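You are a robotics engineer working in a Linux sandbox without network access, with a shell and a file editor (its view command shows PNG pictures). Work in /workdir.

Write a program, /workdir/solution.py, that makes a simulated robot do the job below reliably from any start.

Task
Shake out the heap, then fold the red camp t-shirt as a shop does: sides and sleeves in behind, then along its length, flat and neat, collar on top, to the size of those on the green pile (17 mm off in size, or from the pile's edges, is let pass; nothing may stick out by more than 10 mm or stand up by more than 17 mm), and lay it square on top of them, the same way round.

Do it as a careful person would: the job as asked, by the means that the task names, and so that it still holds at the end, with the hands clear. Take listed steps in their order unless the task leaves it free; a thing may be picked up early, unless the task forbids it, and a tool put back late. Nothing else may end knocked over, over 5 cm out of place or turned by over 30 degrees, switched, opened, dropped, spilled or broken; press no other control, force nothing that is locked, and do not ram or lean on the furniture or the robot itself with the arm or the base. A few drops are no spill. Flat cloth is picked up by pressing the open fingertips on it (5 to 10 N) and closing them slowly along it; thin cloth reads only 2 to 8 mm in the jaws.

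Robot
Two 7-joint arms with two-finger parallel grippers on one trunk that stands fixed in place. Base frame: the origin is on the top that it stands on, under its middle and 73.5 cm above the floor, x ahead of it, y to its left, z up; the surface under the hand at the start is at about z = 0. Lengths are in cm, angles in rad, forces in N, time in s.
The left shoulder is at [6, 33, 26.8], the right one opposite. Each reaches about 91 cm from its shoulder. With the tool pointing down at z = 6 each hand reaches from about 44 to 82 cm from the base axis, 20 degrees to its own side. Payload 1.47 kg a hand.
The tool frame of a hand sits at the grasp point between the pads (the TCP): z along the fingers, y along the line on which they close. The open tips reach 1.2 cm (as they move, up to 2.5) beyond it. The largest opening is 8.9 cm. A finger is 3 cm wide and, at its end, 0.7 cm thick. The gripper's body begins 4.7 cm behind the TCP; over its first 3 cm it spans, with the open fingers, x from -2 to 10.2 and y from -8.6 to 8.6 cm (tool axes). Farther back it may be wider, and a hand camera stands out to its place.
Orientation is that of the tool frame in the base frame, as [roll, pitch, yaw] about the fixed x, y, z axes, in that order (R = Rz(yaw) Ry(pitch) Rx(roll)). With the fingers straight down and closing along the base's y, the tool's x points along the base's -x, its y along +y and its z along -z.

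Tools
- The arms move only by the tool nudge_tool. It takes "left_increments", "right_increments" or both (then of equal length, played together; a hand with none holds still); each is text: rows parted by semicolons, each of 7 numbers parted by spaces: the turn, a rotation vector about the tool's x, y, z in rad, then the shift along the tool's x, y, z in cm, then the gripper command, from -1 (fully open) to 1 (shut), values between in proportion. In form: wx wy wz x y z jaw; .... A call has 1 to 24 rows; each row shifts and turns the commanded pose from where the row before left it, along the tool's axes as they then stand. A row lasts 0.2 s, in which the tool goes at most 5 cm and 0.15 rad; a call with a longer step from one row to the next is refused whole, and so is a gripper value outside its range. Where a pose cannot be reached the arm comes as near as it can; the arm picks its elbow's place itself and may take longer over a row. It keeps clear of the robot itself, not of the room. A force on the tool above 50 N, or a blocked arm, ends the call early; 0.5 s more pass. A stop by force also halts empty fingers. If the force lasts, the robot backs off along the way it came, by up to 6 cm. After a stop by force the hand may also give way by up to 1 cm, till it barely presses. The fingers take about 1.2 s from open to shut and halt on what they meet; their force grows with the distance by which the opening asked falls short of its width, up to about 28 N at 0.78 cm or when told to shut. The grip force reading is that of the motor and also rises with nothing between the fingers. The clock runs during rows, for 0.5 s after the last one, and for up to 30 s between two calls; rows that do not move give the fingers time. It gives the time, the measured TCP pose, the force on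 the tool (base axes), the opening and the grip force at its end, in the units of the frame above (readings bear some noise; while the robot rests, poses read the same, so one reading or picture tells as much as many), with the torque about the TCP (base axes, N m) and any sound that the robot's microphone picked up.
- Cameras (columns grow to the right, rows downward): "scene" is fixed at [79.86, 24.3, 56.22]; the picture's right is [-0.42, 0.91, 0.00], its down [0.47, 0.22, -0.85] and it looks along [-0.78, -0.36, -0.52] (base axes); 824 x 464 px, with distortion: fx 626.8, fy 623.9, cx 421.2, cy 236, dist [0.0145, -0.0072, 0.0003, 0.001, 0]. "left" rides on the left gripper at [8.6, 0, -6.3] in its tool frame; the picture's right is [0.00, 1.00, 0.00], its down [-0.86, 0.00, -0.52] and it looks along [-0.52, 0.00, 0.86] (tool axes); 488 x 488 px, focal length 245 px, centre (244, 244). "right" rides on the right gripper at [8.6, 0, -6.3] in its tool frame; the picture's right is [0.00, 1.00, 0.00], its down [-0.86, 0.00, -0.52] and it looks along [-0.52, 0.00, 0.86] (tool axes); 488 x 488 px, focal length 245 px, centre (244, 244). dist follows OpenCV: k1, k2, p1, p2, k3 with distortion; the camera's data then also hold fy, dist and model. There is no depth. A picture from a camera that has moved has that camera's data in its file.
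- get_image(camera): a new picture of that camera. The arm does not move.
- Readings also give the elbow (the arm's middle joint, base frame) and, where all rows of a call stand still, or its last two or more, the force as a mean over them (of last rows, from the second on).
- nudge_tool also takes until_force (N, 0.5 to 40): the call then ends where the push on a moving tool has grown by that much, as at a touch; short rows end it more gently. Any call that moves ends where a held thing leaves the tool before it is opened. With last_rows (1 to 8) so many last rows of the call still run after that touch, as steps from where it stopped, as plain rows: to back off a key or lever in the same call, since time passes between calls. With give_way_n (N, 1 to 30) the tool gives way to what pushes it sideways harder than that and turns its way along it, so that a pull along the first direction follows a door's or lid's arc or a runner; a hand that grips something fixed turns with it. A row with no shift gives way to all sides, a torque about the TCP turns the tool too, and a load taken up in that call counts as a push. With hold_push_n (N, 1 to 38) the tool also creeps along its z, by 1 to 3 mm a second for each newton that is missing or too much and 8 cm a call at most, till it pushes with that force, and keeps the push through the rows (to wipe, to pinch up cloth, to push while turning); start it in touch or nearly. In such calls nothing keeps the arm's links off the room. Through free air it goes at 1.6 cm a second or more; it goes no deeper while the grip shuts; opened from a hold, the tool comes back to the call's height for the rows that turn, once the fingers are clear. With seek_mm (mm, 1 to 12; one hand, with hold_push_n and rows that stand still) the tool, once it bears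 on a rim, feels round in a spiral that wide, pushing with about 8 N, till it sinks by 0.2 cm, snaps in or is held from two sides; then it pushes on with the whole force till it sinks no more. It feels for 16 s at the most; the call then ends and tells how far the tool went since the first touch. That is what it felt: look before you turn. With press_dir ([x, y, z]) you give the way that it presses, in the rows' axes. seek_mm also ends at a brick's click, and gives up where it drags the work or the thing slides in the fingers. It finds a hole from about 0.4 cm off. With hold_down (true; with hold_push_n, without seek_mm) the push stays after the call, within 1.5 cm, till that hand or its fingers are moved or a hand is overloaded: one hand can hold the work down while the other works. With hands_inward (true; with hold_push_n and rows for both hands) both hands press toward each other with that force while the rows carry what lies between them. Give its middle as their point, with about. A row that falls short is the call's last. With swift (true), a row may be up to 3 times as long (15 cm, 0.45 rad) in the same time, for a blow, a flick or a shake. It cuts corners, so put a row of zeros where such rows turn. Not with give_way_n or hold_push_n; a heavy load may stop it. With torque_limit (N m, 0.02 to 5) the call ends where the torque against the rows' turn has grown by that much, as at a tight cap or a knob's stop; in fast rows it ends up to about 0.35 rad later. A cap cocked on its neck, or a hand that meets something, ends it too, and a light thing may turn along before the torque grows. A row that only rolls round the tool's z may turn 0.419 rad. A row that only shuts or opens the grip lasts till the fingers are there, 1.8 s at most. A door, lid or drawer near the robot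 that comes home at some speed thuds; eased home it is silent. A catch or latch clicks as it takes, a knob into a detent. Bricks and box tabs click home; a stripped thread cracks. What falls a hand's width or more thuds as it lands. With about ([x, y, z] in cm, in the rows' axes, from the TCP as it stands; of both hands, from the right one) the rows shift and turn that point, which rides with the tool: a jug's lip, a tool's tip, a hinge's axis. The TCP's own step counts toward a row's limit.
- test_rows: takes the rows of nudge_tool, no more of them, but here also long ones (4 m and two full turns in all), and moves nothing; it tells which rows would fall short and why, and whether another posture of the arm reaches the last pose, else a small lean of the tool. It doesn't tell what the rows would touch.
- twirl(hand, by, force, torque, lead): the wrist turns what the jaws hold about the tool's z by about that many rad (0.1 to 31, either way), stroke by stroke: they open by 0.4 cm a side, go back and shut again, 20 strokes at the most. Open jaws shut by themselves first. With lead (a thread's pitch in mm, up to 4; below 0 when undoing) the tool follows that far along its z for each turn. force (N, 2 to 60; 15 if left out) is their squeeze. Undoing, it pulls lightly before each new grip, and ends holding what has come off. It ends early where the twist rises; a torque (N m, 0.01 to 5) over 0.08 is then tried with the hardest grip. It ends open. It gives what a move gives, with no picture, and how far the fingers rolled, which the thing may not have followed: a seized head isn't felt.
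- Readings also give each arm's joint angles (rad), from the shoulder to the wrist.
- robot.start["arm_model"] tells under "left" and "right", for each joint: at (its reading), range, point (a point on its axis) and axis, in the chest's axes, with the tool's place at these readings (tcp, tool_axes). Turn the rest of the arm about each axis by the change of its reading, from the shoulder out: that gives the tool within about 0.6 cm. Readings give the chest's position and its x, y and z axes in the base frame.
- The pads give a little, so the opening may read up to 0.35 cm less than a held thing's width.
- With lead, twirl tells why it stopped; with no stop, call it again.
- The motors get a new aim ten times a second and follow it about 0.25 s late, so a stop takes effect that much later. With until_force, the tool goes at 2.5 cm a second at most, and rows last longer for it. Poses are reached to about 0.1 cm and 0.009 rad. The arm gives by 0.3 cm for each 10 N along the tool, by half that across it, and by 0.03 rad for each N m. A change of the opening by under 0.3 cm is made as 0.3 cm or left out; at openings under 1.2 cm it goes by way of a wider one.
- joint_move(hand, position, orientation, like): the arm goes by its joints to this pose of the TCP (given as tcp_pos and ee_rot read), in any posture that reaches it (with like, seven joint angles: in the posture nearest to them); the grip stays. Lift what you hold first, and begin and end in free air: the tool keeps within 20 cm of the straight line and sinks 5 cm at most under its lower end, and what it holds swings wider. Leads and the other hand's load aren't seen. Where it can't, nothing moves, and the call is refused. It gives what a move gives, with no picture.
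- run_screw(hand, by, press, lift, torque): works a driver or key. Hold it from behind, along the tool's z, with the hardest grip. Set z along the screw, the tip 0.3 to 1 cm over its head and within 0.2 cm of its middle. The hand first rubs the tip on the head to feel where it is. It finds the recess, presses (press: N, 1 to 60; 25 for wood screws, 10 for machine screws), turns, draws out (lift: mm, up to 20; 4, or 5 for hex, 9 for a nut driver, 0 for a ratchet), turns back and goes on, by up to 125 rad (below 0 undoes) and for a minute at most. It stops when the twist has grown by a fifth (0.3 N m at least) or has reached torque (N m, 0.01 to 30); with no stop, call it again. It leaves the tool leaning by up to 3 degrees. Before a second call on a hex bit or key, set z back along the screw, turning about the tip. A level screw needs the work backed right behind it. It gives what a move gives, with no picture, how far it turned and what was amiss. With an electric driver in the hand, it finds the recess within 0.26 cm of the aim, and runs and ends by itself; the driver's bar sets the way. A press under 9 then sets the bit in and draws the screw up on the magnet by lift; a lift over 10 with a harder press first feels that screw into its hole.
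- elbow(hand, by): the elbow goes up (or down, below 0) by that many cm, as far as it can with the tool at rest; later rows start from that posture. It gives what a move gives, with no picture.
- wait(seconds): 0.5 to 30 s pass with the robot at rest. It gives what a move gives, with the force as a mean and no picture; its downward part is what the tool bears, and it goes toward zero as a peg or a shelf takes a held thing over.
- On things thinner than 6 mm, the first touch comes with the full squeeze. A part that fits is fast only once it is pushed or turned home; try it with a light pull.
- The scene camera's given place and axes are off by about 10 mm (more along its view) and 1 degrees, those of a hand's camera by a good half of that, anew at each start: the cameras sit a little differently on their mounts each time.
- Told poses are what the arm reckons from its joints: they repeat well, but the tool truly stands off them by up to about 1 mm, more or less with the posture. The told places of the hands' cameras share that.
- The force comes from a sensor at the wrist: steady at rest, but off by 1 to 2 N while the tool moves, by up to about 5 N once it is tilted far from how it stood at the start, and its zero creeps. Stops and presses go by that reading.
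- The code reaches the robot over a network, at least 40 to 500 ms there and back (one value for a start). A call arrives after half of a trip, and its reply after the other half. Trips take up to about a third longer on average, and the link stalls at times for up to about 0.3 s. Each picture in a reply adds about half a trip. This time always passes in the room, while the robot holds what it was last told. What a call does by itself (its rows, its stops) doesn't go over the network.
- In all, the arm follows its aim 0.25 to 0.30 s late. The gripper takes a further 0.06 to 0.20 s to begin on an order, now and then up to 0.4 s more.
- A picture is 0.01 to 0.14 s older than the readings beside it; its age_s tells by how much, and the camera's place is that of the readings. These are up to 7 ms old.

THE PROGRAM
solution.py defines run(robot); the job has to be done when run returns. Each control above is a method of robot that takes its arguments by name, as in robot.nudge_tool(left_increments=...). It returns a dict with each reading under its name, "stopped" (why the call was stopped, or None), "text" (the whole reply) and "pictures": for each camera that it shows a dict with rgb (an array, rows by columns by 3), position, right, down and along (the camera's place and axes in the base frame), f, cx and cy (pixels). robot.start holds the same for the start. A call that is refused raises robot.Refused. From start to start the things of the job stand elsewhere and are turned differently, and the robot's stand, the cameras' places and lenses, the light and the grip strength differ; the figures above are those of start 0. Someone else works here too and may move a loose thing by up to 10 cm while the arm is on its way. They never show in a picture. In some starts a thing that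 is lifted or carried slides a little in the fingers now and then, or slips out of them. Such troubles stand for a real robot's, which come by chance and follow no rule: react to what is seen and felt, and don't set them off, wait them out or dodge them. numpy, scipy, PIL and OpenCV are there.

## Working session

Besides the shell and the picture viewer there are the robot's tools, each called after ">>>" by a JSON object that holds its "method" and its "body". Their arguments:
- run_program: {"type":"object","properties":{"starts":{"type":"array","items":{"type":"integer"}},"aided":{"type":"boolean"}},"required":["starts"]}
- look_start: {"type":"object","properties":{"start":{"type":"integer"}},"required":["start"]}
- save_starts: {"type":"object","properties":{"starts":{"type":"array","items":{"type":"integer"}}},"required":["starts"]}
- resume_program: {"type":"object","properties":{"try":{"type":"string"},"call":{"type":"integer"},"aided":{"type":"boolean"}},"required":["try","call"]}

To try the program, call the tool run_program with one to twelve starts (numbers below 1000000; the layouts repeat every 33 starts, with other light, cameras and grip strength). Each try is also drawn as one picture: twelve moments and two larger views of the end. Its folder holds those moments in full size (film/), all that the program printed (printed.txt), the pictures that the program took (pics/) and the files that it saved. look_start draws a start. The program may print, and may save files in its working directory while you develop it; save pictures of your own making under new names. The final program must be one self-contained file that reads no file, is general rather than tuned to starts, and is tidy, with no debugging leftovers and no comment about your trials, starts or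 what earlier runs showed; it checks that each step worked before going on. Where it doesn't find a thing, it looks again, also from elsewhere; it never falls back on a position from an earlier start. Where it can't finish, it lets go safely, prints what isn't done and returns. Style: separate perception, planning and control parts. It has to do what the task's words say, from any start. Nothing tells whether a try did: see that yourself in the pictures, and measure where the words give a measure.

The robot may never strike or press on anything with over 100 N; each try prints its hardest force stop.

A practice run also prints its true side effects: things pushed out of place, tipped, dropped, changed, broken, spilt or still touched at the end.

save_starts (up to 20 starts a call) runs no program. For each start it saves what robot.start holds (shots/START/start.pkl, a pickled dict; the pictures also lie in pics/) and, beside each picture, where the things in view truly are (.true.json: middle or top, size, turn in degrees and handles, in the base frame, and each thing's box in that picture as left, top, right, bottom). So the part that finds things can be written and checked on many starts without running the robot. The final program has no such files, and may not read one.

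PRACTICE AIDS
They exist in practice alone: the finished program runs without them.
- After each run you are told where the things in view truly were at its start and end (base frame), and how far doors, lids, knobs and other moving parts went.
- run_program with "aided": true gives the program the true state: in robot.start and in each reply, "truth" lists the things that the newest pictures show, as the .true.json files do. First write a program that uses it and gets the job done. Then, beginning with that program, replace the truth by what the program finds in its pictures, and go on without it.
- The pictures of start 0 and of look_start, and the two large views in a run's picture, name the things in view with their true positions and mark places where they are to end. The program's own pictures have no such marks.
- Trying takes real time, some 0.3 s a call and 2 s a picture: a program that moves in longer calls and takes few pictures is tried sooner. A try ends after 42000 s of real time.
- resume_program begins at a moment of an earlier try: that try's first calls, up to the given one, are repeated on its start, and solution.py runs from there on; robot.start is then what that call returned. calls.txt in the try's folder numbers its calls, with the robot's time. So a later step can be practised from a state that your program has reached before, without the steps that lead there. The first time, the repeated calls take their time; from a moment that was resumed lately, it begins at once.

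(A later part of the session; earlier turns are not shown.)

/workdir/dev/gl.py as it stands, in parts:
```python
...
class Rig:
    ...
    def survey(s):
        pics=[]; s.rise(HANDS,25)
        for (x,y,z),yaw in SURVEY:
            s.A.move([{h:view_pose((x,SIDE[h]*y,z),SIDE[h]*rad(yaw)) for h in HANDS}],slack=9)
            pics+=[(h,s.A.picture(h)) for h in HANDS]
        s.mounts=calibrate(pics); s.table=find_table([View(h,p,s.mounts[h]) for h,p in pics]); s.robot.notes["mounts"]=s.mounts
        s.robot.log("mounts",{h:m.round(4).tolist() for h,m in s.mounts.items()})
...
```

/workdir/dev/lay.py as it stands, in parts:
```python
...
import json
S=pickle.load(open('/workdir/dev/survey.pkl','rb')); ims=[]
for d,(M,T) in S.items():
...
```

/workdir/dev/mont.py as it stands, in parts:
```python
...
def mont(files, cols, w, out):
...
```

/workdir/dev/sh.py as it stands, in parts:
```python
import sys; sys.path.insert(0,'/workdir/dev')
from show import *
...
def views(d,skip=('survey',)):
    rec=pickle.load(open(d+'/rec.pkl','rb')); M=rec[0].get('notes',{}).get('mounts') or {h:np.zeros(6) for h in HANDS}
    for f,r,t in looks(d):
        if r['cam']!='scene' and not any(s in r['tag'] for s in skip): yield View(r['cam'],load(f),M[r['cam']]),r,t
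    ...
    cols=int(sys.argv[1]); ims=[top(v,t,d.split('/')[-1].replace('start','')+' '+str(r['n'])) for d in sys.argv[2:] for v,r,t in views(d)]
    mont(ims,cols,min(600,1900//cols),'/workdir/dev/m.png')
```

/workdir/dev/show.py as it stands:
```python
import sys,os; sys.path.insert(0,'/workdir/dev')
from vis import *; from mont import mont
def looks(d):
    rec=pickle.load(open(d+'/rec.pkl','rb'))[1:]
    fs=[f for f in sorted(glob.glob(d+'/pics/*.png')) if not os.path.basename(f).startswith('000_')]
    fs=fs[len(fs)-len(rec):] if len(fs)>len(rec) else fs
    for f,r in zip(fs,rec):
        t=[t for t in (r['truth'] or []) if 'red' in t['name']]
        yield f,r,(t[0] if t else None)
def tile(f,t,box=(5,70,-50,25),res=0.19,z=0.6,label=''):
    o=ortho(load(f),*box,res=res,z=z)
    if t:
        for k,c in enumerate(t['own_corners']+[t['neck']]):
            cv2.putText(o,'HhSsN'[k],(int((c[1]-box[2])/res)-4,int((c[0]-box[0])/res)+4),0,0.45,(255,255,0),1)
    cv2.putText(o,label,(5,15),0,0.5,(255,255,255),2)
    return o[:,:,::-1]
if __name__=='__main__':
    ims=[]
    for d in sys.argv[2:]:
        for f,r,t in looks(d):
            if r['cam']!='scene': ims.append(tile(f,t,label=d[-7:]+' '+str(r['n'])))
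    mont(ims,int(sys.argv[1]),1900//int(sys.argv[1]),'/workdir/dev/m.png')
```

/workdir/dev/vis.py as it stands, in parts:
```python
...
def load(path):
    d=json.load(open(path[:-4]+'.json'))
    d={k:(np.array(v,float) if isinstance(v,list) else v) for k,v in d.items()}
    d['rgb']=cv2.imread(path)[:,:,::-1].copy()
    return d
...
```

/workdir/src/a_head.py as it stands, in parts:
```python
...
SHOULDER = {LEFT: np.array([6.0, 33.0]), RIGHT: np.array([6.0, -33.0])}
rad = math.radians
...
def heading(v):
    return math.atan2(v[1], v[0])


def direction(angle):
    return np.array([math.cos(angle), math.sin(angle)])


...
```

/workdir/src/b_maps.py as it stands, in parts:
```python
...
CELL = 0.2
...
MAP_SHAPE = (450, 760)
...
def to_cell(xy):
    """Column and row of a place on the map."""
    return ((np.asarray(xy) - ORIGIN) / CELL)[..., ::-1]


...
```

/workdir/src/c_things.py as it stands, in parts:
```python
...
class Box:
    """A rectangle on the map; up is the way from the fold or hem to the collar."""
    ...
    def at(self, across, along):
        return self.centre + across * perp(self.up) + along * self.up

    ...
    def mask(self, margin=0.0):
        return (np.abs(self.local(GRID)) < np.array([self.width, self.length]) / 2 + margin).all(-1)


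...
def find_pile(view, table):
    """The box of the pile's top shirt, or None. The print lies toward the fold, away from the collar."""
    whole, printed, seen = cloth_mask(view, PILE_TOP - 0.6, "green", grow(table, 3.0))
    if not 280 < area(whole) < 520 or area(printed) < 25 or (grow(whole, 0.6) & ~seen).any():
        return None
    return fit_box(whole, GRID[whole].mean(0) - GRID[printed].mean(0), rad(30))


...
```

>>> {"method": "run_program", "body": {"starts": [21,22,23,24,26,27,28,29,32], "aided": true}}

```text
start 21: the program ran to its end; ended at 22 s after 14 calls; force stops 0; side effects: none; picture: runs/025_start21/film.png
truly, at the start (base frame, cm): red camp t-shirt middle [28.4, 1.3, 2.9], its own corners (two of the hem, then the upper outer ends) [[22.6, 2.0, 0.1], [28.7, 3.9, 0.1], [34.8, 7.4, 0.2], [23.2, -4.1, 0.1]], the middle of its top edge [34.1, 2.9, 1.7], 20% lying open; folded green t-shirt middle [35.2, 28.8, 4.0], turned 93.0 degrees; folded green t-shirt middle [35.3, 28.4, 1.9], turned 90.0 degrees; shirt board middle [35.5, 28.5, 0.5], turned 91.0 degrees
truly, at the end (base frame, cm): red camp t-shirt middle [28.4, 1.3, 2.9], its own corners (two of the hem, then the upper outer ends) [[22.6, 2.0, 0.1], [28.7, 3.9, 0.1], [34.8, 7.4, 0.2], [23.2, -4.1, 0.1]], the middle of its top edge [34.1, 2.9, 1.7], 20% lying open; folded green t-shirt middle [35.2, 28.8, 4.0], turned 93.0 degrees

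start 22: the program crashed; ended at 4 s after 2 calls; force stops 0; side effects: none; picture: runs/025_start22/film.png
truly, at the start (base frame, cm): red camp t-shirt middle [41.0, -10.4, 2.9], its own corners (two of the hem, then the upper outer ends) [[36.3, -7.0, 0.1], [42.6, -8.3, 0.1], [49.6, -8.2, 0.2], [33.8, -12.6, 0.1]], the middle of its top edge [46.8, -11.8, 1.7], 20% lying open; folded green t-shirt middle [49.8, 31.6, 4.0], turned 69.0 degrees; folded green t-shirt middle [50.0, 30.9, 1.9], turned 66.0 degrees; shirt board middle [50.0, 31.2, 0.5], turned 67.0 degrees
truly, at the end (base frame, cm): red camp t-shirt middle [41.0, -10.4, 2.9], its own corners (two of the hem, then the upper outer ends) [[36.3, -7.0, 0.1], [42.6, -8.3, 0.1], [49.6, -8.2, 0.2], [33.8, -12.6, 0.1]], the middle of its top edge [46.8, -11.8, 1.7], 20% lying open; folded green t-shirt middle [49.8, 31.6, 4.0], turned 69.0 degrees; folded green t-shirt middle [50.0, 30.9, 1.9], turned 66.0 degrees; shirt board middle [50.0, 31.2, 0.5], turned 67.0 degrees
Traceback (most recent call last):
  File "solution.py", line 568, in run
    robot=Spy(robot); G=Rig(robot); G.survey(); robot.notes["table"]=np.packbits(G.table)
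                                    ~~~~~~~~^^
  File "solution.py", line 512, in survey
    s.A.move([{h:view_pose((x,SIDE[h]*y,z),SIDE[h]*rad(yaw)) for h in HANDS}],slack=9)
    ~~~~~~~~^^^^^^^^^^^^^^^^^^^^^^^^^^^^^^^^^^^^^^^^^^^^^^^^^^^^^^^^^^^^^^^^^^^^^^^^^^
  File "solution.py", line 461, in move
    raise Setback(f"the {hand} hand did not reach its place")
<run_path>.Setback: the left hand did not reach its place

start 23: the program ran to its end; ended at 27 s after 14 calls; force stops 0; side effects: none; picture: runs/025_start23/film.png
truly, at the start (base frame, cm): red camp t-shirt middle [51.1, -12.2, 2.9], its own corners (two of the hem, then the upper outer ends) [[45.6, -10.1, 0.1], [52.0, -9.7, 0.1], [58.7, -7.7, 0.2], [44.7, -16.2, 0.1]], the middle of its top edge [57.0, -12.0, 1.7], 20% lying open; folded green t-shirt middle [50.7, 27.0, 4.0], turned 86.0 degrees; folded green t-shirt middle [50.8, 27.1, 1.9], turned 84.0 degrees; shirt board middle [50.9, 26.7, 0.5], turned 85.0 degrees
truly, at the end (base frame, cm): red camp t-shirt middle [51.1, -12.2, 2.9], its own corners (two of the hem, then the upper outer ends) [[45.6, -10.1, 0.1], [52.0, -9.7, 0.1], [58.7, -7.7, 0.2], [44.7, -16.2, 0.1]], the middle of its top edge [57.0, -12.0, 1.7], 20% lying open

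start 24: the program ran to its end; ended at 22 s after 14 calls; force stops 0; side effects: none; picture: runs/025_start24/film.png
truly, at the start (base frame, cm): red camp t-shirt middle [44.4, -10.1, 2.9], its own corners (two of the hem, then the upper outer ends) [[38.5, -9.6, 0.1], [44.5, -7.5, 0.1], [50.5, -3.7, 0.2], [39.4, -15.7, 0.1]], the middle of its top edge [50.0, -8.2, 1.7], 21% lying open; folded green t-shirt middle [44.4, 27.2, 4.0], turned 70.0 degrees; folded green t-shirt middle [44.5, 26.6, 1.9], turned 67.0 degrees; shirt board middle [44.5, 26.8, 0.5], turned 69.0 degrees
truly, at the end (base frame, cm): red camp t-shirt middle [44.4, -10.1, 2.9], its own corners (two of the hem, then the upper outer ends) [[38.5, -9.6, 0.1], [44.5, -7.5, 0.1], [50.5, -3.7, 0.2], [39.4, -15.7, 0.1]], the middle of its top edge [50.0, -8.2, 1.7], 21% lying open

start 26: the program ran to its end; ended at 23 s after 15 calls; force stops 0; side effects: none; picture: runs/025_start26/film.png
truly, at the start (base frame, cm): red camp t-shirt middle [32.9, -12.0, 2.9], its own corners (two of the hem, then the upper outer ends) [[27.5, -9.7, 0.1], [33.9, -9.5, 0.1], [40.7, -7.8, 0.2], [26.4, -15.8, 0.1]], the middle of its top edge [38.8, -12.0, 1.7], 20% lying open; folded green t-shirt middle [38.8, 32.9, 4.0], turned 116.0 degrees; folded green t-shirt middle [39.2, 32.9, 1.9], turned 113.0 degrees; shirt board middle [39.2, 32.8, 0.5], turned 115.0 degrees
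truly, at the end (base frame, cm): red camp t-shirt middle [32.9, -12.0, 2.9], its own corners (two of the hem, then the upper outer ends) [[27.5, -9.7, 0.1], [33.9, -9.5, 0.1], [40.7, -7.8, 0.2], [26.4, -15.8, 0.1]], the middle of its top edge [38.8, -12.0, 1.7], 20% lying open; folded green t-shirt middle [38.8, 32.9, 4.0], turned 116.0 degrees

start 27: the program ran to its end; ended at 30 s after 15 calls; force stops 0; side effects: none; picture: runs/025_start27/film.png
truly, at the start (base frame, cm): red camp t-shirt middle [31.8, 5.8, 2.9], its own corners (two of the hem, then the upper outer ends) [[26.6, 8.5, 0.1], [33.0, 8.1, 0.1], [39.9, 9.3, 0.2], [25.0, 2.6, 0.1]], the middle of its top edge [37.7, 5.3, 1.7], 20% lying open; folded green t-shirt middle [42.0, 40.5, 4.0], turned 124.0 degrees; folded green t-shirt middle [42.5, 40.6, 1.9], turned 121.0 degrees; shirt board middle [42.4, 40.4, 0.5], turned 123.0 degrees
truly, at the end (base frame, cm): red camp t-shirt middle [31.8, 5.8, 2.9], its own corners (two of the hem, then the upper outer ends) [[26.6, 8.5, 0.1], [33.0, 8.1, 0.1], [39.9, 9.3, 0.2], [25.0, 2.6, 0.1]], the middle of its top edge [37.7, 5.3, 1.7], 20% lying open

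start 28: the program ran to its end; ended at 19 s after 14 calls; force stops 0; side effects: none; picture: runs/025_start28/film.png
truly, at the start (base frame, cm): red camp t-shirt middle [30.7, -3.2, 2.9], its own corners (two of the hem, then the upper outer ends) [[25.2, -1.1, 0.1], [31.6, -0.7, 0.1], [38.3, 1.3, 0.2], [24.3, -7.2, 0.1]], the middle of its top edge [36.6, -2.9, 1.7], 21% lying open; folded green t-shirt middle [39.5, 40.3, 4.0], turned 79.0 degrees; folded green t-shirt middle [39.7, 40.3, 1.9], turned 76.0 degrees; shirt board middle [39.7, 39.9, 0.5], turned 78.0 degrees
truly, at the end (base frame, cm): red camp t-shirt middle [30.7, -3.2, 2.9], its own corners (two of the hem, then the upper outer ends) [[25.2, -1.1, 0.1], [31.6, -0.7, 0.1], [38.3, 1.3, 0.2], [24.3, -7.2, 0.1]], the middle of its top edge [36.6, -2.9, 1.7], 21% lying open

start 29: the program ran to its end; ended at 22 s after 14 calls; force stops 0; side effects: none; picture: runs/025_start29/film.png
truly, at the start (base frame, cm): red camp t-shirt middle [50.3, 5.6, 2.9], its own corners (two of the hem, then the upper outer ends) [[44.6, 7.2, 0.1], [51.0, 8.1, 0.1], [57.6, 10.5, 0.2], [44.2, 1.1, 0.1]], the middle of its top edge [56.1, 6.2, 1.7], 20% lying open; folded green t-shirt middle [52.7, 46.8, 4.0], turned 78.0 degrees; folded green t-shirt middle [52.9, 46.8, 1.9], turned 75.0 degrees; shirt board middle [52.9, 46.5, 0.5], turned 77.0 degrees
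truly, at the end (base frame, cm): red camp t-shirt middle [50.3, 5.6, 2.9], its own corners (two of the hem, then the upper outer ends) [[44.6, 7.2, 0.1], [51.0, 8.1, 0.1], [57.6, 10.5, 0.2], [44.2, 1.1, 0.1]], the middle of its top edge [56.1, 6.2, 1.7], 20% lying open

start 32: the program ran to its end; ended at 26 s after 15 calls; force stops 0; side effects: none; picture: runs/025_start32/film.png
truly, at the start (base frame, cm): red camp t-shirt middle [35.4, -16.7, 2.9], its own corners (two of the hem, then the upper outer ends) [[31.7, -12.3, 0.1], [37.4, -15.0, 0.1], [44.3, -16.6, 0.2], [27.9, -17.1, 0.1]], the middle of its top edge [40.7, -19.5, 1.7], 21% lying open; folded green t-shirt middle [38.9, 21.5, 4.0], turned 88.0 degrees; folded green t-shirt middle [39.0, 21.4, 1.9], turned 85.0 degrees; shirt board middle [39.1, 21.2, 0.5], turned 86.0 degrees
truly, at the end (base frame, cm): red camp t-shirt middle [35.4, -16.7, 2.9], its own corners (two of the hem, then the upper outer ends) [[31.7, -12.3, 0.1], [37.4, -15.0, 0.1], [44.3, -16.6, 0.2], [27.9, -17.1, 0.1]], the middle of its top edge [40.7, -19.5, 1.7], 21% lying open; folded green t-shirt middle [38.9, 21.5, 4.0], turned 88.0 degrees
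```

```bash
cd /workdir/dev; cat > mkl.py <<'EOF'
from sh import *
S=pickle.load(open('/workdir/dev/survey.pkl','rb')); L={}
for d in sorted(glob.glob('/workdir/runs/02[45]_*'))+['/workdir/'+k for k in S]:
    n=int(d.split('start')[-1]); rec=pickle.load(open(d+'/rec.pkl','rb'))
    if d[9:] in S: M,T=S[d[9:]]
    else: M=rec[0]['notes']['mounts']; T=np.unpackbits(rec[0]['notes']['table']).reshape(MAP_SHAPE)>0
    for r in rec:
        for t in r.get('truth') or []:
            if 'green' in t['name'] and t['centre'][2]>3: P=t
            if 'red' in t['name']: H=t
    L[n]=dict(table=np.packbits(T),pile=(np.array(P['centre'][:2]),direction(rad(P['yaw']+90)),18.9,22.9),heap=H['centre'][:2],mounts=M)
    if d[9:] not in S:
        v=[v for v,r,t in views(d)][-1]; B=find_pile(v,T)
        print(n,B and ((B.centre-L[n]['pile'][0]).round(1),round(math.degrees(heading(B.up))%360-P['yaw']-90,1),round(B.width,1),round(B.length,1)))
pickle.dump(L,open('/workdir/dev/layouts.pkl','wb'))
ims=[]
for n,l in sorted(L.items()):
    if f'runs/011_start{n}' in S: continue
    T=np.unpackbits(l['table']).reshape(MAP_SHAPE)>0; im=np.zeros(MAP_SHAPE+(3,),np.uint8); im[T]=(90,140,180); B=Box(*l['pile']); im[B.mask()]=(60,160,60)
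    cv2.line(im,tuple(to_cell(B.centre).astype(int)),tuple(to_cell(B.at(0,11)).astype(int)),(255,255,255),3)
    for h in HANDS:
        for r in (6,18.5,72.5): cv2.circle(im,tuple(to_cell(SHOULDER[h]).astype(int)),int(r/CELL),(255,255,255),1)
    cv2.circle(im,tuple(to_cell(l['heap']).astype(int)),45,(40,40,200),2); cv2.putText(im,str(n),(600,430),0,1.8,(0,255,255),3); ims.append(im)
mont(ims,5,380,'/workdir/dev/m.png')
EOF
python3 mkl.py
```

```text
1 (array([ 0.1, -0.3]), -1.2, np.float64(18.3), np.float64(21.6))
10 (array([-0.2, -0.2]), -1.4, np.float64(18.0), np.float64(21.4))
11 (array([-0.1, -0.3]), 0.6, np.float64(18.0), np.float64(21.4))
13 (array([-0.1, -0.3]), -1.6, np.float64(18.1), np.float64(21.4))
16 (array([-0.2, -0.1]), 0.5, np.float64(17.8), np.float64(21.5))
17 (array([-0.1, -0.1]), -1.2, np.float64(17.6), np.float64(21.2))
19 (array([ 0.1, -0.3]), -1.1, np.float64(18.1), np.float64(21.5))
5 (array([-0. , -0.2]), 0.5, np.float64(18.2), np.float64(21.5))
6 (array([-0.1, -0.4]), -1.8, np.float64(18.3), np.float64(21.5))
7 (array([ 0.1, -0.2]), 0.1, np.float64(17.9), np.float64(21.4))
8 (array([-0.2, -0.6]), 0.3, np.float64(18.0), np.float64(20.7))
9 (array([0.1, 0. ]), -0.7, np.float64(18.1), np.float64(21.8))
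21 (array([ 0.1, -0.3]), -3.7, np.float64(18.1), np.float64(21.9))Traceback (most recent call last):
  File "/workdir/dev/mkl.py", line 4, in <module>
    n=int(d.split('start')[-1]); rec=pickle.load(open(d+'/rec.pkl','rb'))
                                                 ~~~~^^^^^^^^^^^^^^^^^^^
FileNotFoundError: [Errno 2] No such file or directory: '/workdir/runs/025_start22/rec.pkl'
```

View /workdir/dev/m.png

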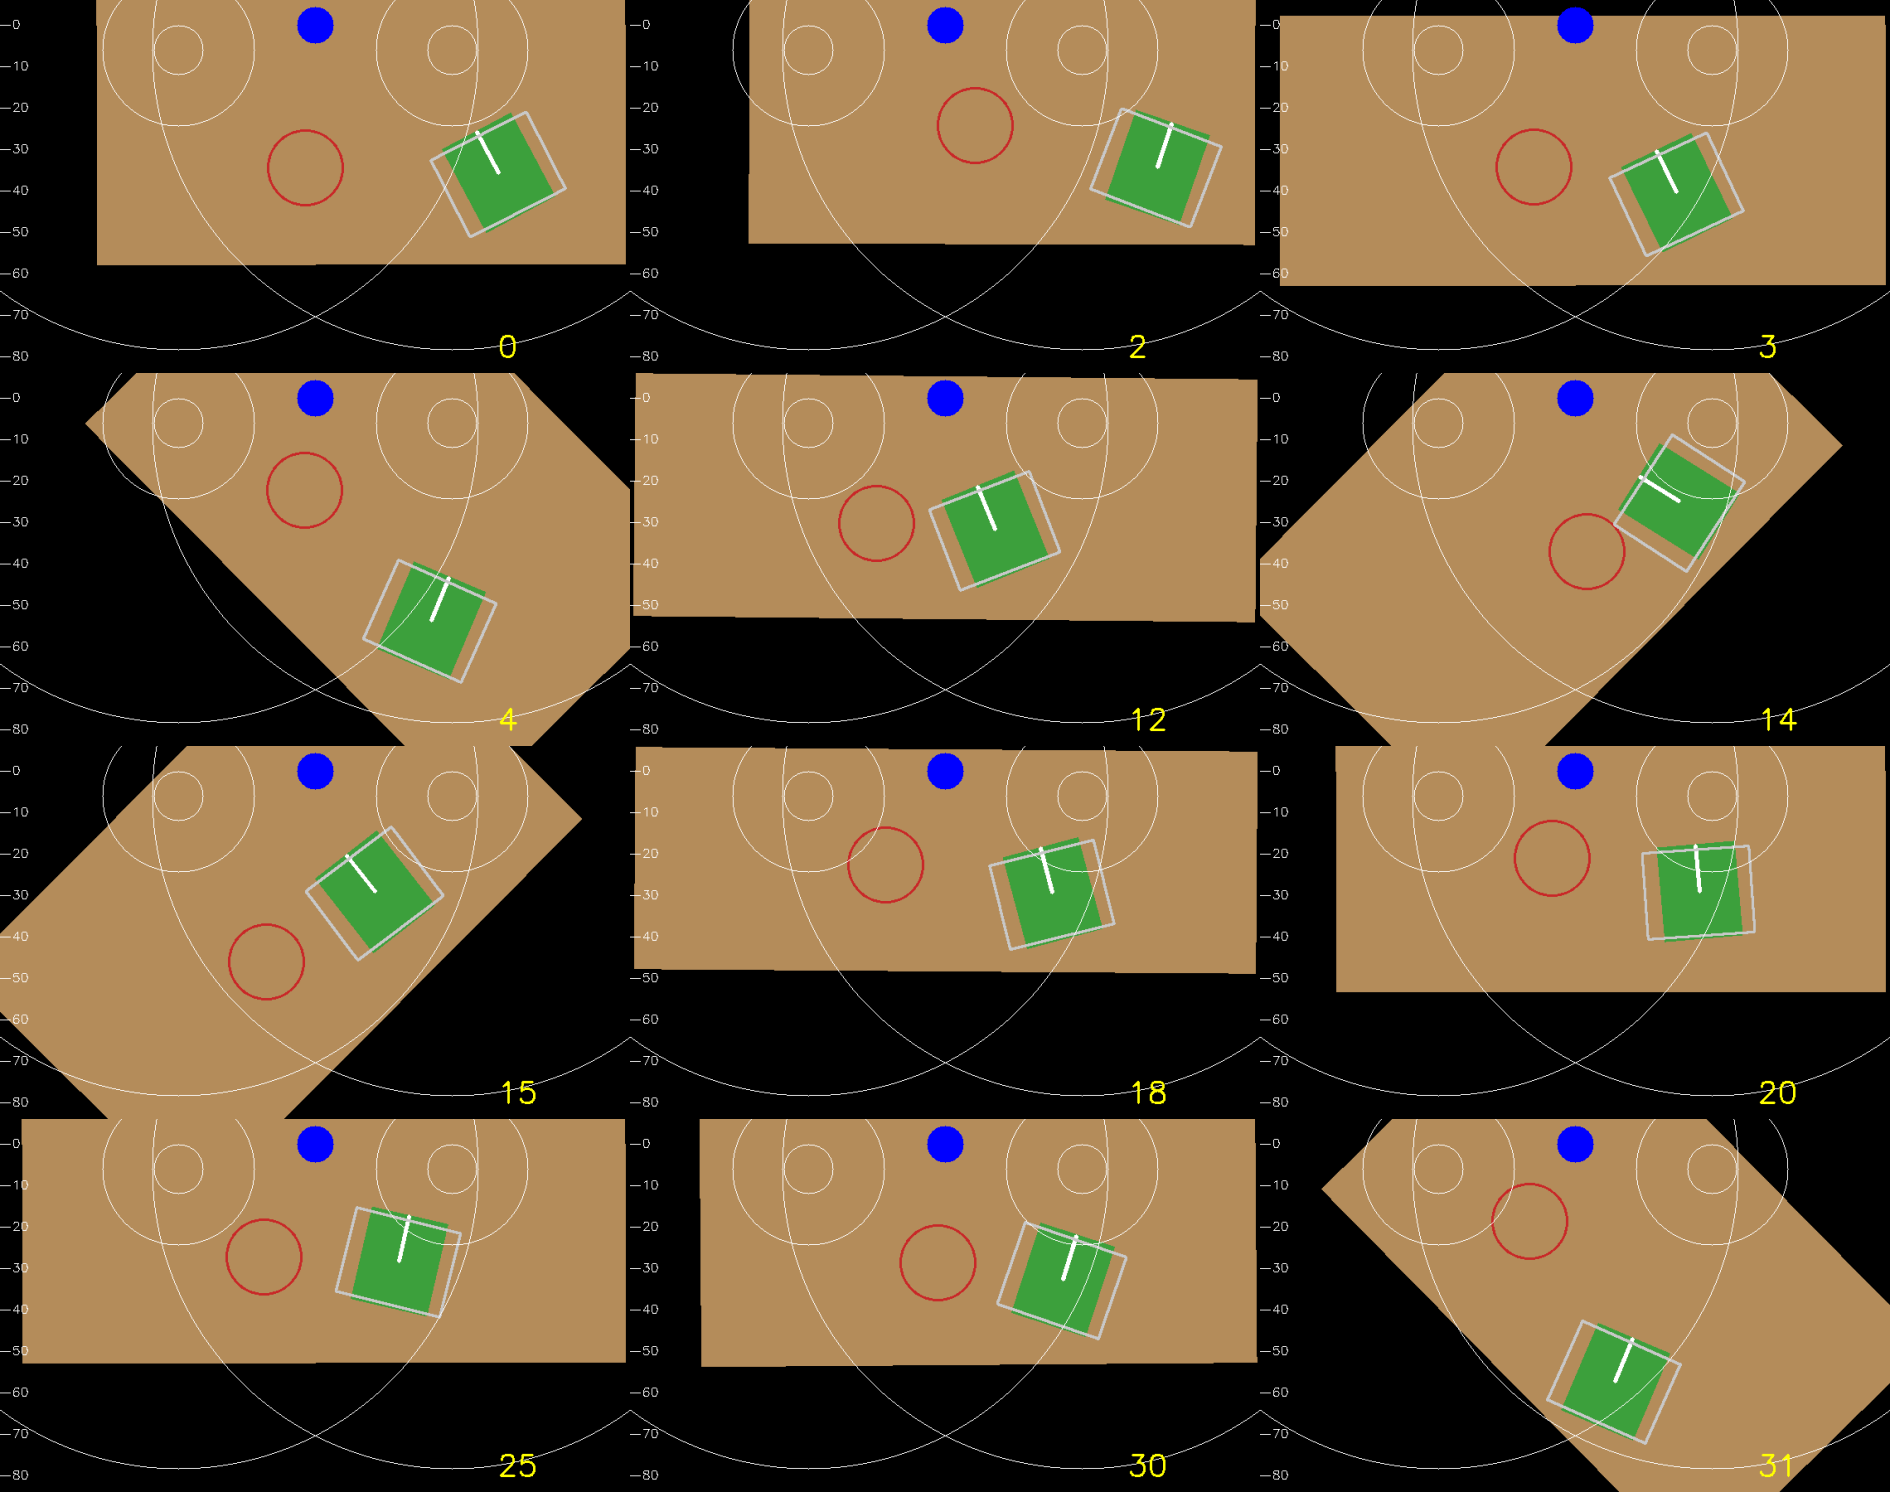

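```bash
cd /workdir/dev; cat ../runs/025_start22/log.txt | cut -c1-600; sed -i "s|    n=int(d.split('start')\[-1\]); rec=|    if d.endswith('025_start22'): continue\n    n=int(d.split('start')[-1]); rec=|" mkl.py; python3 mkl.py | tail -7; grep -h "short\|STOP" ../runs/02[45]*/log.txt | cut -c1-50,150-420; python3 - <<'EOF'
import pickle
for n in (22,27,8):
    s=pickle.load(open(f'/workdir/shots/{n}/start.pkl','rb')); print({k:v for k,v in s.items() if 'tcp' in k or 'rot' in k or 'joint' in k})
print(s['arm_model'])
EOF
```

```text
[1] survey t=2.7 real=2 | l [35.4,17.1,34.3] F[-0.3,0.1,-0.1] g7.48 e55 | r [41.1,-35.4,33.2] F[0.1,0.3,0.6] g7.59 e24  right hand out of reach, approached as far as the arm can: row 10 (row 10: the arm would meet the robot's body; short by 0.4 cm and 0.07 rad)
[2] survey t=4.2 real=3 | l [35.4,17.9,34.9] F[0.2,0.1,-0.2] g6.16 e54 | r [41.0,-35.4,33.3] F[0.1,-0.1,0.3] g6.19 e24  right hand out of reach, approached as far as the arm can: row 1 (row 1: the arm would meet the robot's body; short by 0.8 cm and 0.122 rad)
23 (array([-0. , -0.2]), 0.3, np.float64(17.9), np.float64(21.5))
24 (array([-0. , -0.2]), -0.6, np.float64(18.1), np.float64(21.6))
26 (array([ 0.3, -0.1]), -0.4, np.float64(18.0), np.float64(21.5))
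27 (array([-0. , -0.4]), -0.4, np.float64(18.1), np.float64(21.4))
28 (array([ 0.4, -0.5]), -0.9, np.float64(18.4), np.float64(21.8))
29 (array([-0.1, -0.5]), -2.0, np.float64(18.6), np.float64(21.3))
32 (array([ 0.1, -0.1]), -0.6, np.float64(17.7), np.float64(21.8))
[1] survey t=2.7 real=2 | l [35.4,17.1,34.3] F[-0.oached as far as the arm can: row 10 (row 10: the arm would meet the robot's body; short by 0.4 cm and 0.07 rad)
[2] survey t=4.2 real=3 | l [35.4,17.9,34.9] F[0.2oached as far as the arm can: row 1 (row 1: the arm would meet the robot's body; short by 0.8 cm and 0.122 rad)
{'left_tcp_pos': [38.01, 9.26, 28.91], 'left_ee_rot': [3.14, 0.0, 3.14], 'left_joint angles': [0.85, -0.274, -0.188, 2.143, -0.054, 1.269, -2.457], 'right_tcp_pos': [45.54, -34.85, 27.82], 'right_ee_rot': [3.141, 0.0, -3.142], 'right_joint angles': [1.19, -0.597, -0.995, 2.154, -0.503, 1.37, -2.747]}
{'left_tcp_pos': [44.58, 36.7, 31.8], 'left_ee_rot': [-3.141, -0.002, 3.142], 'left_joint angles': [-0.963, -0.429, 0.707, 2.087, 0.279, 1.4, 2.789], 'right_tcp_pos': [38.06, -8.99, 30.06], 'right_ee_rot': [-3.142, 0.0, 3.141], 'right_joint angles': [0.794, -0.269, -0.133, 2.107, -0.037, 1.3, -2.466]}
{'left_tcp_pos': [36.49, 14.37, 36.56], 'left_ee_rot': [-3.138, -0.002, 3.142], 'left_joint angles': [1.061, -0.442, -0.391, 2.037, -0.161, 1.517, -2.429], 'right_tcp_pos': [40.39, -22.6, 31.61], 'right_ee_rot': [3.141, 0.0, -3.142], 'right_joint angles': [1.349, -0.644, -0.782, 2.162, -0.44, 1.478, -2.421]}
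{'left': {'at': [1.06046, -0.44227, -0.3906, 2.0361, -0.1604, 1.51756, -2.4288], 'range': [[-3.05433, 3.05433], [-2.02458, 2.05949], [-3.05433, 3.05433], [-0.05236, 3.15905], [-3.05433, 3.05433], [-1.65806, 3.10669], [-3.05433, 3.05433]], 'point': [[6.0, 33.0, 0.0], [6.0, 33.0, 0.0], [-0.12, 43.94, 26.48], [3.76, 41.09, 28.56], [30.77, 19.42, 34.42], [30.77, 19.42, 34.42], [36.5, 14.41, 24.73]], 'axis': [[0.0, 0.0, -1.0], [0.8726, 0.4884, 0.0], [0.209, -0.3734, -0.9038], [0.6388, 0.7519, -0.1629], [-0.7555, 0.6531, 0.0519], [0.6539, 0.7566, -0.0035], [0.0013, 0.0035, 1.0]], 'slides': [False, False, False, False, False, False, False], 'tcp': [36.48, 14.36, 9.75], 'tool_axes': [[-1.0, -0.0002, 0.0013], [-0.0002, 1.0, -0.0035], [-0.0013, -0.0035, -1.0]]}, 'right': {'at': [1.34844, -0.64403, -0.78173, 2.16264, -0.43895, 1.47777, -2.4206], 'range': [[-3.05433, 3.05433], [-2.02458, 2.05949], [-3.05433, 3.05433], [-0.05236, 3.15905], [-3.05433, 3.05433], [-1.65806, 3.10669], [-3.05433, 3.05433]], 'point': [[6.0, -33.0, 0.0], [6.0, -33.0, 0.0], [2.12, -50.16, 23.44], [6.39, -48.07, 25.67], [34.67, -27.6, 29.49], [34.67, -27.6, 29.49], [40.38, -22.59, 19.79]], 'axis': [[0.0, 0.0, 1.0], [-0.9754, 0.2205, 0.0], [-0.1324, -0.5856, 0.7997], [-0.5679, 0.7061, 0.423], [0.7481, 0.6571, -0.0926], [-0.66, 0.7513, -0.0002], [0.0004, 0.0, -1.0]], 'slides': [False, False, False, False, False, False, False], 'tcp': [40.39, -22.59, 4.81], 'tool_axes': [[-1.0, 0.0002, -0.0004], [0.0002, 1.0, 0.0], [0.0004, 0.0, -1.0]]}}
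```

View /workdir/dev/m.png

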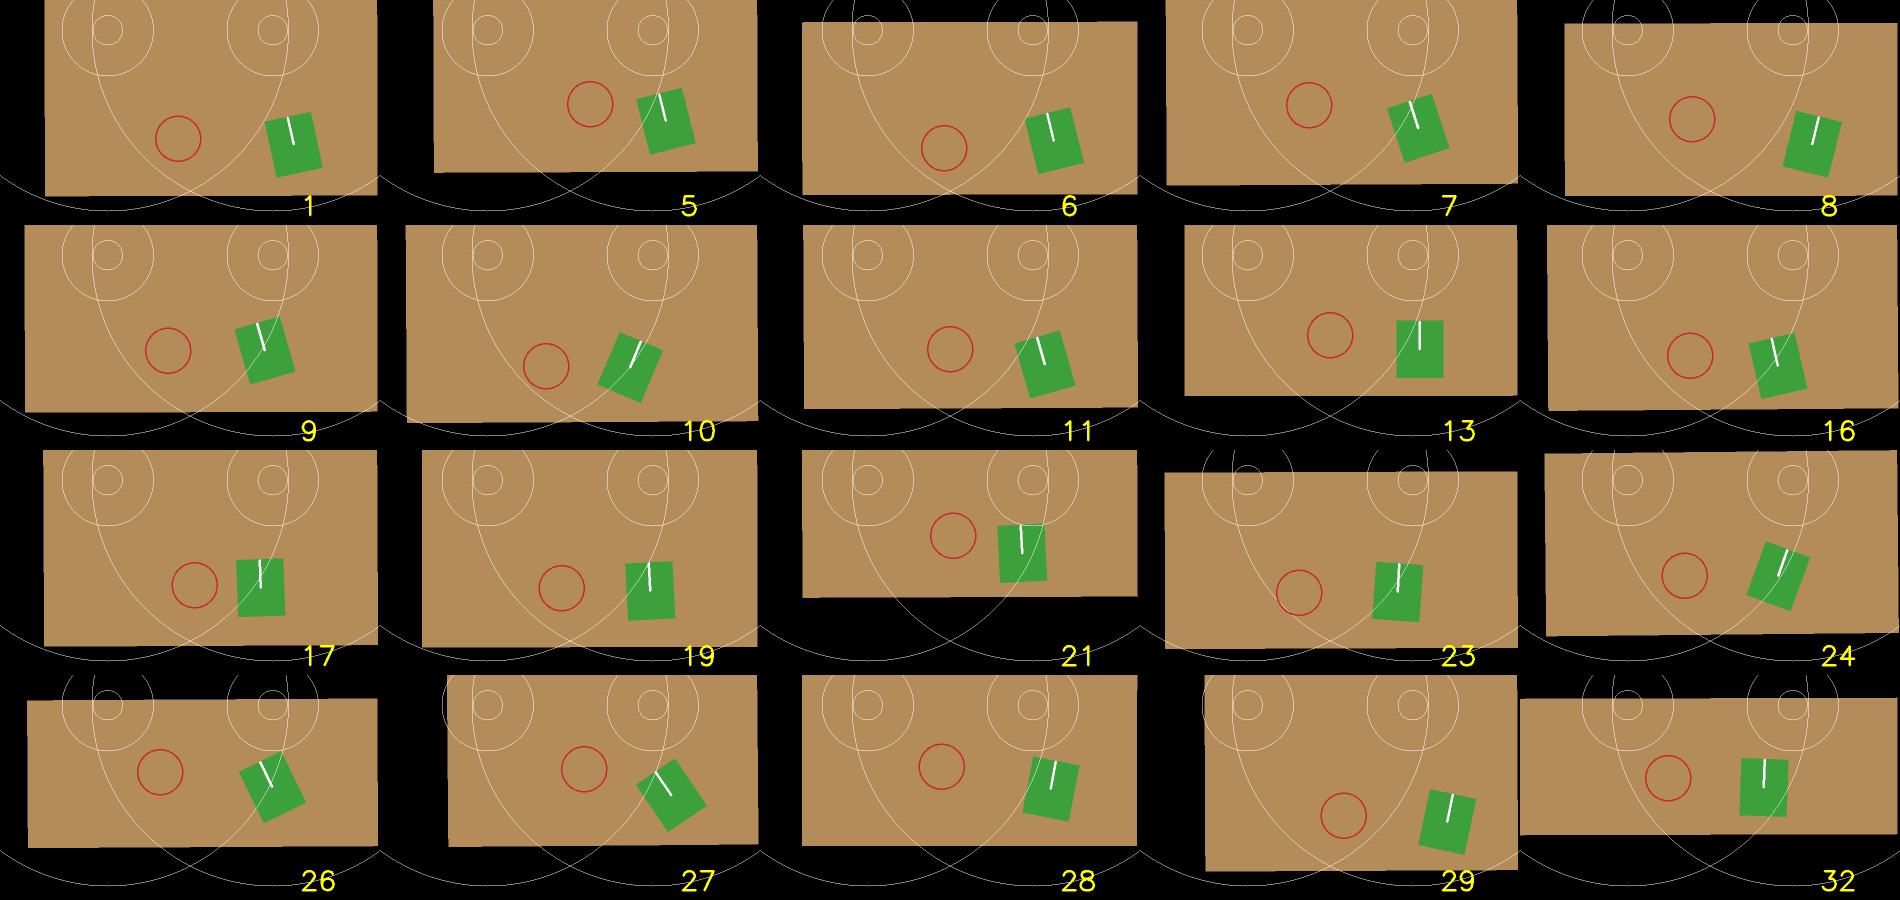

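```bash
cd /workdir; for r in 013_start8 014_start6 018_start8 019_start8 022_start8; do echo "== $r"; cut -c1-230 runs/$r/log.txt | grep -v "^mounts" | tail -n 22 | sed 's/ real=[0-9]*//; s/ e[0-9][0-9]//g' | grep -v "rise\|shirt/look t"; done | cut -c1-200; diff <(sed -n '/^def run/,$p' runs/014_start6/solution.py) <(sed -n '/^def run/,$p' runs/013_start8/solution.py) | head -40
```

```text
== 013_start8
[20]  t=155.4 | l [15.1,7.6,3.3] F[-0.1,0.1,0.5] g0.2 | r [15.2,-19.2,3.3] F[0.7,-0.2,0.1] g0.2 
[21] release t=157.6 | l [11.5,7.7,6.3] F[-0.6,0.0,-0.2] g1.96 | r [11.8,-19.2,6.3] F[-0.2,0.1,-0.1] g1.96 
[24] look right shirt/look [[[14.9, -20.8, 1.1], [13.8, 10.1, 0.3], [49.1, 14.6, 1.0], [48.8, -27.2, 0.7]], [56.7, -3.1, 0.3], 0.91, 3.1]
sleeve [18.01496914 -6.40294639] [17.72684664 -8.20294639]
sleeve [-24.58351444 -10.72141793] [-23.27871418 -12.52141793]
[25] pinch t=168.6 | l [47.5,14.7,3.0] F[-0.4,-0.1,0.3] g3.08 | r [46.3,-26.7,3.1] F[0.1,0.0,-0.3] g3.36 
[26] pinch t=171.4 | l [47.8,13.3,2.8] F[-0.8,1.3,5.4] g0.36 | r [46.3,-25.4,2.6] F[-0.6,-1.4,7.1] g0.2 
[27]  t=173.6 | l [44.5,19.0,3.0] F[-0.4,-0.7,0.1] g0.36 | r [47.7,-25.5,3.1] F[-0.3,0.0,0.0] g0.2 
[28] release t=176.0 | l [44.2,23.0,6.0] F[-0.5,0.1,-0.1] g2.04 | r [47.9,-29.6,6.0] F[0.1,0.1,-0.2] g1.96 
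[31] look right shirt/look [[[16.0, -21.4, 1.1], [13.8, 9.3, 0.5], [44.7, 20.9, 0.1], [50.3, -27.2, 0.5]], [56.2, -1.9, 0.3], 0.97, 1.9]
[32] pinch t=185.2 | l [30.0,40.0,32.5] F[-0.5,-0.2,-0.1] g4.04 | r [19.2,-20.9,3.0] F[0.1,-0.2,0.2] g3.36 
[33] pinch t=188.0 | l [30.0,40.1,32.5] F[-0.3,-0.3,0.0] g4.04 | r [19.0,-19.5,2.8] F[0.6,-2.1,6.4] g0.32 
[34] turn_over t=190.0 | l [30.0,40.1,32.5] F[-0.4,-0.4,-0.1] g4.04 | r [17.5,-10.7,3.3] F[0.1,-0.3,0.4] g0.32 
[35] turn_over/release t=193.0 | l [30.0,40.0,32.5] F[-0.4,-0.1,-0.1] g4.04 | r [17.1,-7.8,6.3] F[0.0,-0.2,-0.5] g1.96 
[37] pinch t=197.9 | l [29.9,40.0,32.5] F[-0.5,-0.3,-0.1] g4.04 | r [46.9,-26.7,3.1] F[0.0,0.1,-0.3] g3.04 
[38] pinch t=200.7 | l [29.9,40.0,32.5] F[-0.4,-0.1,-0.3] g4.04 | r [47.3,-25.4,2.7] F[-0.3,-1.4,5.0] g0.2 
[39] turn_over t=204.7 | l [29.9,40.0,32.5] F[-0.4,-0.3,-0.2] g4.04 | r [43.9,-0.5,9.1] F[0.5,-0.4,0.0] g0.2  right hand out of reach, approached as far as the arm can: row 16 (row 16: joint 1 at its 
== 014_start6
[43] look right shirt/look [[[15.2, -10.4, 1.2], [14.4, 9.1, 1.0], [45.6, 21.4, 0.3], [40.2, 3.3, 2.3]], [56.2, -2.0, 0.2], 0.73, 3.1]
[44] pinch t=209.3 | l [16.2,9.9,2.9] F[0.4,0.2,0.2] g3.24 | r [30.1,-40.0,32.5] F[0.3,-0.1,-0.1] g4.0 
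[45] pinch t=211.9 | l [16.5,8.5,2.7] F[0.0,2.0,7.7] g0.33 | r [30.1,-40.0,32.5] F[0.3,-0.3,0.0] g4.0 
[46] turn_over t=213.9 | l [18.4,-2.4,3.4] F[0.1,-0.1,1.1] g0.23 | r [30.1,-40.0,32.5] F[0.2,-0.2,-0.1] g4.0 
[47] turn_over/release t=215.9 | l [18.9,-5.4,6.5] F[0.4,-0.1,0.4] g1.96 | r [30.1,-40.0,32.5] F[0.3,-0.2,-0.1] g4.0 
[49] pinch t=220.7 | l [42.5,20.1,3.1] F[0.6,0.2,0.0] g3.16 | r [30.0,-40.0,32.5] F[0.0,0.0,0.0] g4.0 
[50] pinch t=223.3 | l [43.3,19.0,2.7] F[-0.4,1.5,5.6] g0.29 | r [30.0,-40.0,32.5] F[0.0,-0.2,0.0] g4.0 
[51] turn_over t=226.7 | l [47.3,-3.4,3.6] F[0.2,0.0,0.5] g0.23 | r [30.0,-40.0,32.5] F[-0.1,-0.2,0.0] g4.0 
[52] turn_over/release t=228.7 | l [47.9,-6.8,6.6] F[0.3,0.1,0.5] g2.04 | r [30.0,-40.0,32.5] F[0.1,-0.2,0.0] g4.0 
[55] look right shirt/look [[[15.2, -10.8, 1.2], [16.9, -3.2, 1.5], [47.6, -2.1, 1.5], [40.7, 2.6, 1.6]], [56.0, -2.3, 0.3], 0.57, 3.1]
[56] pinch t=239.1 | l [14.1,0.3,3.6] F[0.4,0.3,0.2] g3.52 | r [14.0,-14.9,3.5] F[0.0,-0.1,-0.1] g3.35 
[57] pinch t=241.7 | l [15.7,-0.1,2.8] F[-1.0,1.2,5.6] g0.16 | r [15.3,-14.0,2.7] F[-2.0,-1.0,7.5] g0.29 
[58] turn_over t=248.6 | l [51.2,6.0,5.1] F[0.8,0.4,0.0] g0.16 | r [56.4,-7.0,4.9] F[-0.1,-1.2,-0.1] g0.29 
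[59] turn_over/release t=250.8 | l [54.7,6.6,8.2] F[0.6,0.2,-0.1] g2.0 | r [59.8,-6.3,8.0] F[0.3,-1.4,0.1] g2.04 
[61] look t=255.9 | l [30.1,40.0,32.4] F[0.6,0.1,0.3] g3.8 | r [37.2,-6.0,34.0] F[0.1,0.5,-0.1] g3.83 
[62] look right look [[[53.9, -4.6, 1.5], [49.2, 4.6, 2.0], [47.6, -2.1, 1.6], [40.8, 2.6, 1.4]], [56.1, -2.2, 0.3], 0.3, 5.0]
== 018_start8
[25] fold_over/release t=246.4 | l [14.9,0.3,7.1] F[-0.9,-0.8,-0.4] g1.96 | r [17.0,-14.1,7.4] F[0.3,-0.2,-0.1] g2.0 
[28] look right shirt/look [[[14.6, -11.8, 0.5], [16.3, -2.5, 1.0], [25.4, -9.0, 1.2], [23.9, -1.8, 1.1]], [15.5, -6.7, 0.8], 0.29, 3.4]
packet Box(centre=array([25.1176493 , -6.09901823]), up=array([-0.99801921, -0.06290989]), width=np.float64(19.146797014336933), length=np.float64(20.78538977244994))
edge [-7.33337475  9.70123069]
edge [ 7.4539286  10.63028399]
[29] pinch t=255.9 | l [15.7,0.8,4.1] F[-0.5,-0.3,-0.3] g4.84 | r [15.8,-14.2,4.3] F[0.2,0.0,0.0] g4.88 
[30] pinch t=258.7 | l [18.0,0.7,3.3] F[-2.7,-0.5,6.9] g0.4 | r [18.2,-14.0,3.2] F[-1.6,-0.2,4.9] g0.52 
w 14.730952183899932 hang 17.422458523702865
[31]  t=261.7 | l [32.1,1.6,29.8] F[-0.4,-0.8,-0.5] g0.36 | r [32.9,-13.2,29.8] F[0.0,0.0,-0.6] g0.32 
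[32] look scene  [[[31.6, -11.5, 27.5], [31.3, -1.5, 27.7], [33.3, -7.7, 16.7], [30.6, -0.9, 18.2]], [34.8, -0.9, 24.7], 0.11, 28.8]
[33] look left  [[[31.6, -11.5, 27.5], [31.3, -1.5, 27.6], [34.0, -7.7, 16.8], [31.2, -0.9, 18.1]], [34.9, -0.8, 24.8], 0.11, 28.8]
[34] test can_reach
reach True
[35]  t=267.8 | l [62.7,45.3,25.9] F[-0.5,-0.2,-0.7] g0.36 | r [58.2,29.7,25.4] F[0.1,-0.5,-0.5] g0.32 
[36]  t=271.4 | l [47.5,49.2,10.1] F[-0.2,-0.5,0.1] g0.36 | r [43.3,34.5,9.9] F[0.3,-0.3,-0.4] g0.32 
[37] release t=273.7 | l [42.7,50.5,13.0] F[-0.4,-0.2,-0.3] g1.96 | r [38.5,35.6,12.8] F[0.1,-0.2,-0.3] g1.96 
[39] look t=281.3 | l [44.9,40.5,33.9] F[-0.4,-0.3,-0.7] g3.96 | r [30.1,-40.0,32.5] F[0.2,-0.1,-0.3] g4.0 
[40] look left look [[[41.4, 37.2, 5.9], [44.7, 46.0, 6.3], [53.5, 37.5, 5.7], [54.4, 43.6, 6.5]], [50.3, 45.7, 8.3], 0.28, 11.2]
[41] look scene  [[[41.4, 37.2, 5.9], [44.7, 46.0, 6.3], [53.5, 37.5, 5.7], [54.4, 43.6, 6.5]], [50.3, 45.7, 8.3], 0.28, 11.2]
== 019_start8
[7] test fold_over/can_reach
[8] fold_over t=245.0 | l [15.9,0.6,4.6] F[-0.9,-0.5,0.8] g0.4 | r [17.8,-13.5,4.7] F[0.0,-0.1,1.2] g0.28 
[9] fold_over/release t=247.4 | l [11.4,0.1,7.7] F[-0.9,-0.4,-0.5] g1.96 | r [13.3,-14.0,7.7] F[0.0,0.0,-0.2] g2.0 
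[12] look right shirt/look [[[14.3, -11.9, 0.4], [15.8, -2.3, 0.8], [21.0, -7.1, 1.2], [21.0, -2.2, 2.5]], [11.9, -6.3, 0.2], 0.29, 3.7]
packet Box(centre=array([23.13029066, -5.79728416]), up=array([-0.99413098, -0.10818316]), width=np.float64(19.434663579430044), length=np.float64(20.94936184903081))
edge [-7.29808296  9.55375235]
edge [7.70401356 9.66427361]
[13] pinch t=257.6 | l [13.7,0.4,4.4] F[-0.7,-0.3,0.0] g4.76 | r [15.1,-14.3,4.3] F[0.0,-0.2,0.1] g4.92 
[14] pinch t=260.4 | l [15.9,0.5,3.4] F[-2.4,-0.3,5.7] g0.6 | r [17.3,-14.1,3.4] F[-1.7,-0.7,5.3] g0.48 
w 14.58373903304755 hang 17.046821374864617
[15]  t=263.4 | l [29.8,2.1,29.5] F[-0.4,-0.7,-0.5] g0.4 | r [31.2,-12.5,29.4] F[0.0,0.1,-0.5] g0.48 
[16] look scene  [[[15.7, -12.1, 0.4], [17.1, -2.4, 1.3], [29.0, -6.1, 17.4], [26.8, -7.7, 14.9]], [28.7, -4.7, 27.4], 0.24, 29.5]
[17] test can_reach
reach True
[18]  t=268.9 | l [63.0,44.9,25.5] F[-0.5,-0.3,0.0] g0.4 | r [58.2,29.7,25.1] F[-0.1,0.1,0.2] g0.44 
[19]  t=272.3 | l [48.0,49.2,9.9] F[-0.4,-0.5,-0.2] g0.4 | r [43.6,34.4,9.8] F[0.0,-0.5,-0.3] g0.48 
[20] release t=274.7 | l [43.3,50.6,13.0] F[-0.6,-0.2,-0.2] g2.04 | r [38.8,35.8,12.7] F[0.1,-0.3,-0.3] g2.04 
[22] look t=281.0 | l [44.8,40.7,33.9] F[-0.4,-0.3,-0.5] g3.92 | r [29.8,-39.9,32.5] F[0.0,0.0,-0.4] g3.92 
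[23] look left look [[[51.5, 19.4, 0.4], [45.3, 27.4, 1.0], [54.9, 39.6, 7.0], [56.0, 37.1, 6.3]], [43.4, 43.6, 5.2], 0.36, 8.9]
== 022_start8
[1] look t=253.5 | l [43.0,38.0,41.9] F[-0.8,-0.6,-0.6] g3.88 | r [29.9,-40.0,32.6] F[0.1,0.1,0.0] g4.0 
[2] look left look [[[14.3, -11.9, 0.4], [15.8, -2.3, 0.8], [21.0, -7.1, 1.2], [21.0, -2.2, 2.5]], [11.9, -6.3, 0.2], 0.29, 3.7]
[4] look right shirt/look [[[14.3, -11.9, 0.4], [15.8, -2.3, 0.8], [21.0, -7.1, 1.2], [21.0, -2.2, 2.5]], [11.9, -6.3, 0.2], 0.29, 3.7]
packet Box(centre=array([23.04145751, -5.84552427]), up=array([-0.99586762, -0.0908167 ]), width=np.float64(19.722202234596292), length=np.float64(21.1032909992323))
edge [-9.40241826  6.5516455 ]
edge [9.89835861 6.5516455 ]
[5] pinch t=261.8 | l [15.8,3.0,4.2] F[-0.1,0.0,-0.3] g4.48 | r [17.8,-16.2,4.2] F[0.0,-0.3,-0.4] g4.28 
[6] pinch t=264.6 | l [16.0,0.6,3.4] F[-0.5,1.0,3.7] g0.52 | r [17.5,-13.9,3.4] F[0.1,-1.8,3.6] g0.56 
[7] look right  [[[14.1, -11.6, 0.4], [15.8, -2.9, 0.8], [21.0, -7.1, 1.3], [20.9, -2.3, 2.6]], [11.9, -6.3, 0.2], 0.26, 3.7]
[8] look left  [[[14.1, -11.6, 0.4], [15.8, -2.9, 0.8], [21.0, -7.1, 1.3], [20.9, -2.3, 2.6]], [11.9, -6.3, 0.2], 0.26, 3.7]
w 13.334855983301715 hang 17.065836913606933
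[9]  t=268.6 | l [29.9,1.9,29.3] F[-0.3,0.0,-0.6] g0.52 | r [31.3,-13.1,29.3] F[0.1,-0.1,-0.7] g0.52 
[10] look scene  [[[28.2, -11.2, 23.8], [29.4, -0.9, 23.9], [32.5, -6.6, 21.2], [34.2, -2.0, 22.8]], [25.6, -5.5, 23.4], 0.16, 28.9]
[11] look right  [[[28.2, -11.2, 23.8], [29.4, -0.9, 23.9], [32.4, -6.7, 21.2], [34.2, -2.0, 22.8]], [25.6, -5.5, 23.4], 0.16, 28.9]
[12]  t=275.3 | l [63.5,44.8,25.3] F[-0.5,0.3,-0.4] g0.48 | r [59.0,29.8,25.1] F[-0.2,0.1,-0.5] g0.52 
[13]  t=278.7 | l [48.0,49.3,8.7] F[0.7,0.3,2.5] g0.52 | r [43.9,34.7,8.7] F[-0.2,-0.6,1.7] g0.52 
[14] look left  [[[42.6, 37.7, 5.3], [47.7, 45.9, 5.9], [51.2, 39.6, 6.7], [52.9, 43.7, 7.1]], [42.5, 44.3, 5.2], 0.26, 9.2]
[15]  t=281.6 | l [49.3,54.1,13.5] F[-0.4,0.0,-0.4] g2.0 | r [42.5,29.9,13.5] F[-0.1,-0.1,-0.5] g1.96 
[16] look t=286.0 | l [44.9,40.5,33.9] F[-0.4,0.0,-0.4] g4.0 | r [30.0,-39.9,32.6] F[0.0,-0.3,-0.1] g4.0 
[17] look left look [[[42.7, 37.9, 5.5], [47.6, 46.4, 5.9], [51.1, 39.5, 6.6], [52.9, 43.7, 7.0]], [41.9, 44.1, 5.2], 0.29, 8.9]
[18] look scene  [[[42.7, 37.9, 5.5], [47.6, 46.4, 5.9], [51.1, 39.5, 6.6], [52.9, 43.7, 7.0]], [41.9, 44.1, 5.2], 0.29, 8.9]
```

```bash
cd /workdir; python3 dev/sv.py 4 runs/013_start8 runs/014_start6 runs/018_start8 runs/022_start8
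```

```text
(no output)
```

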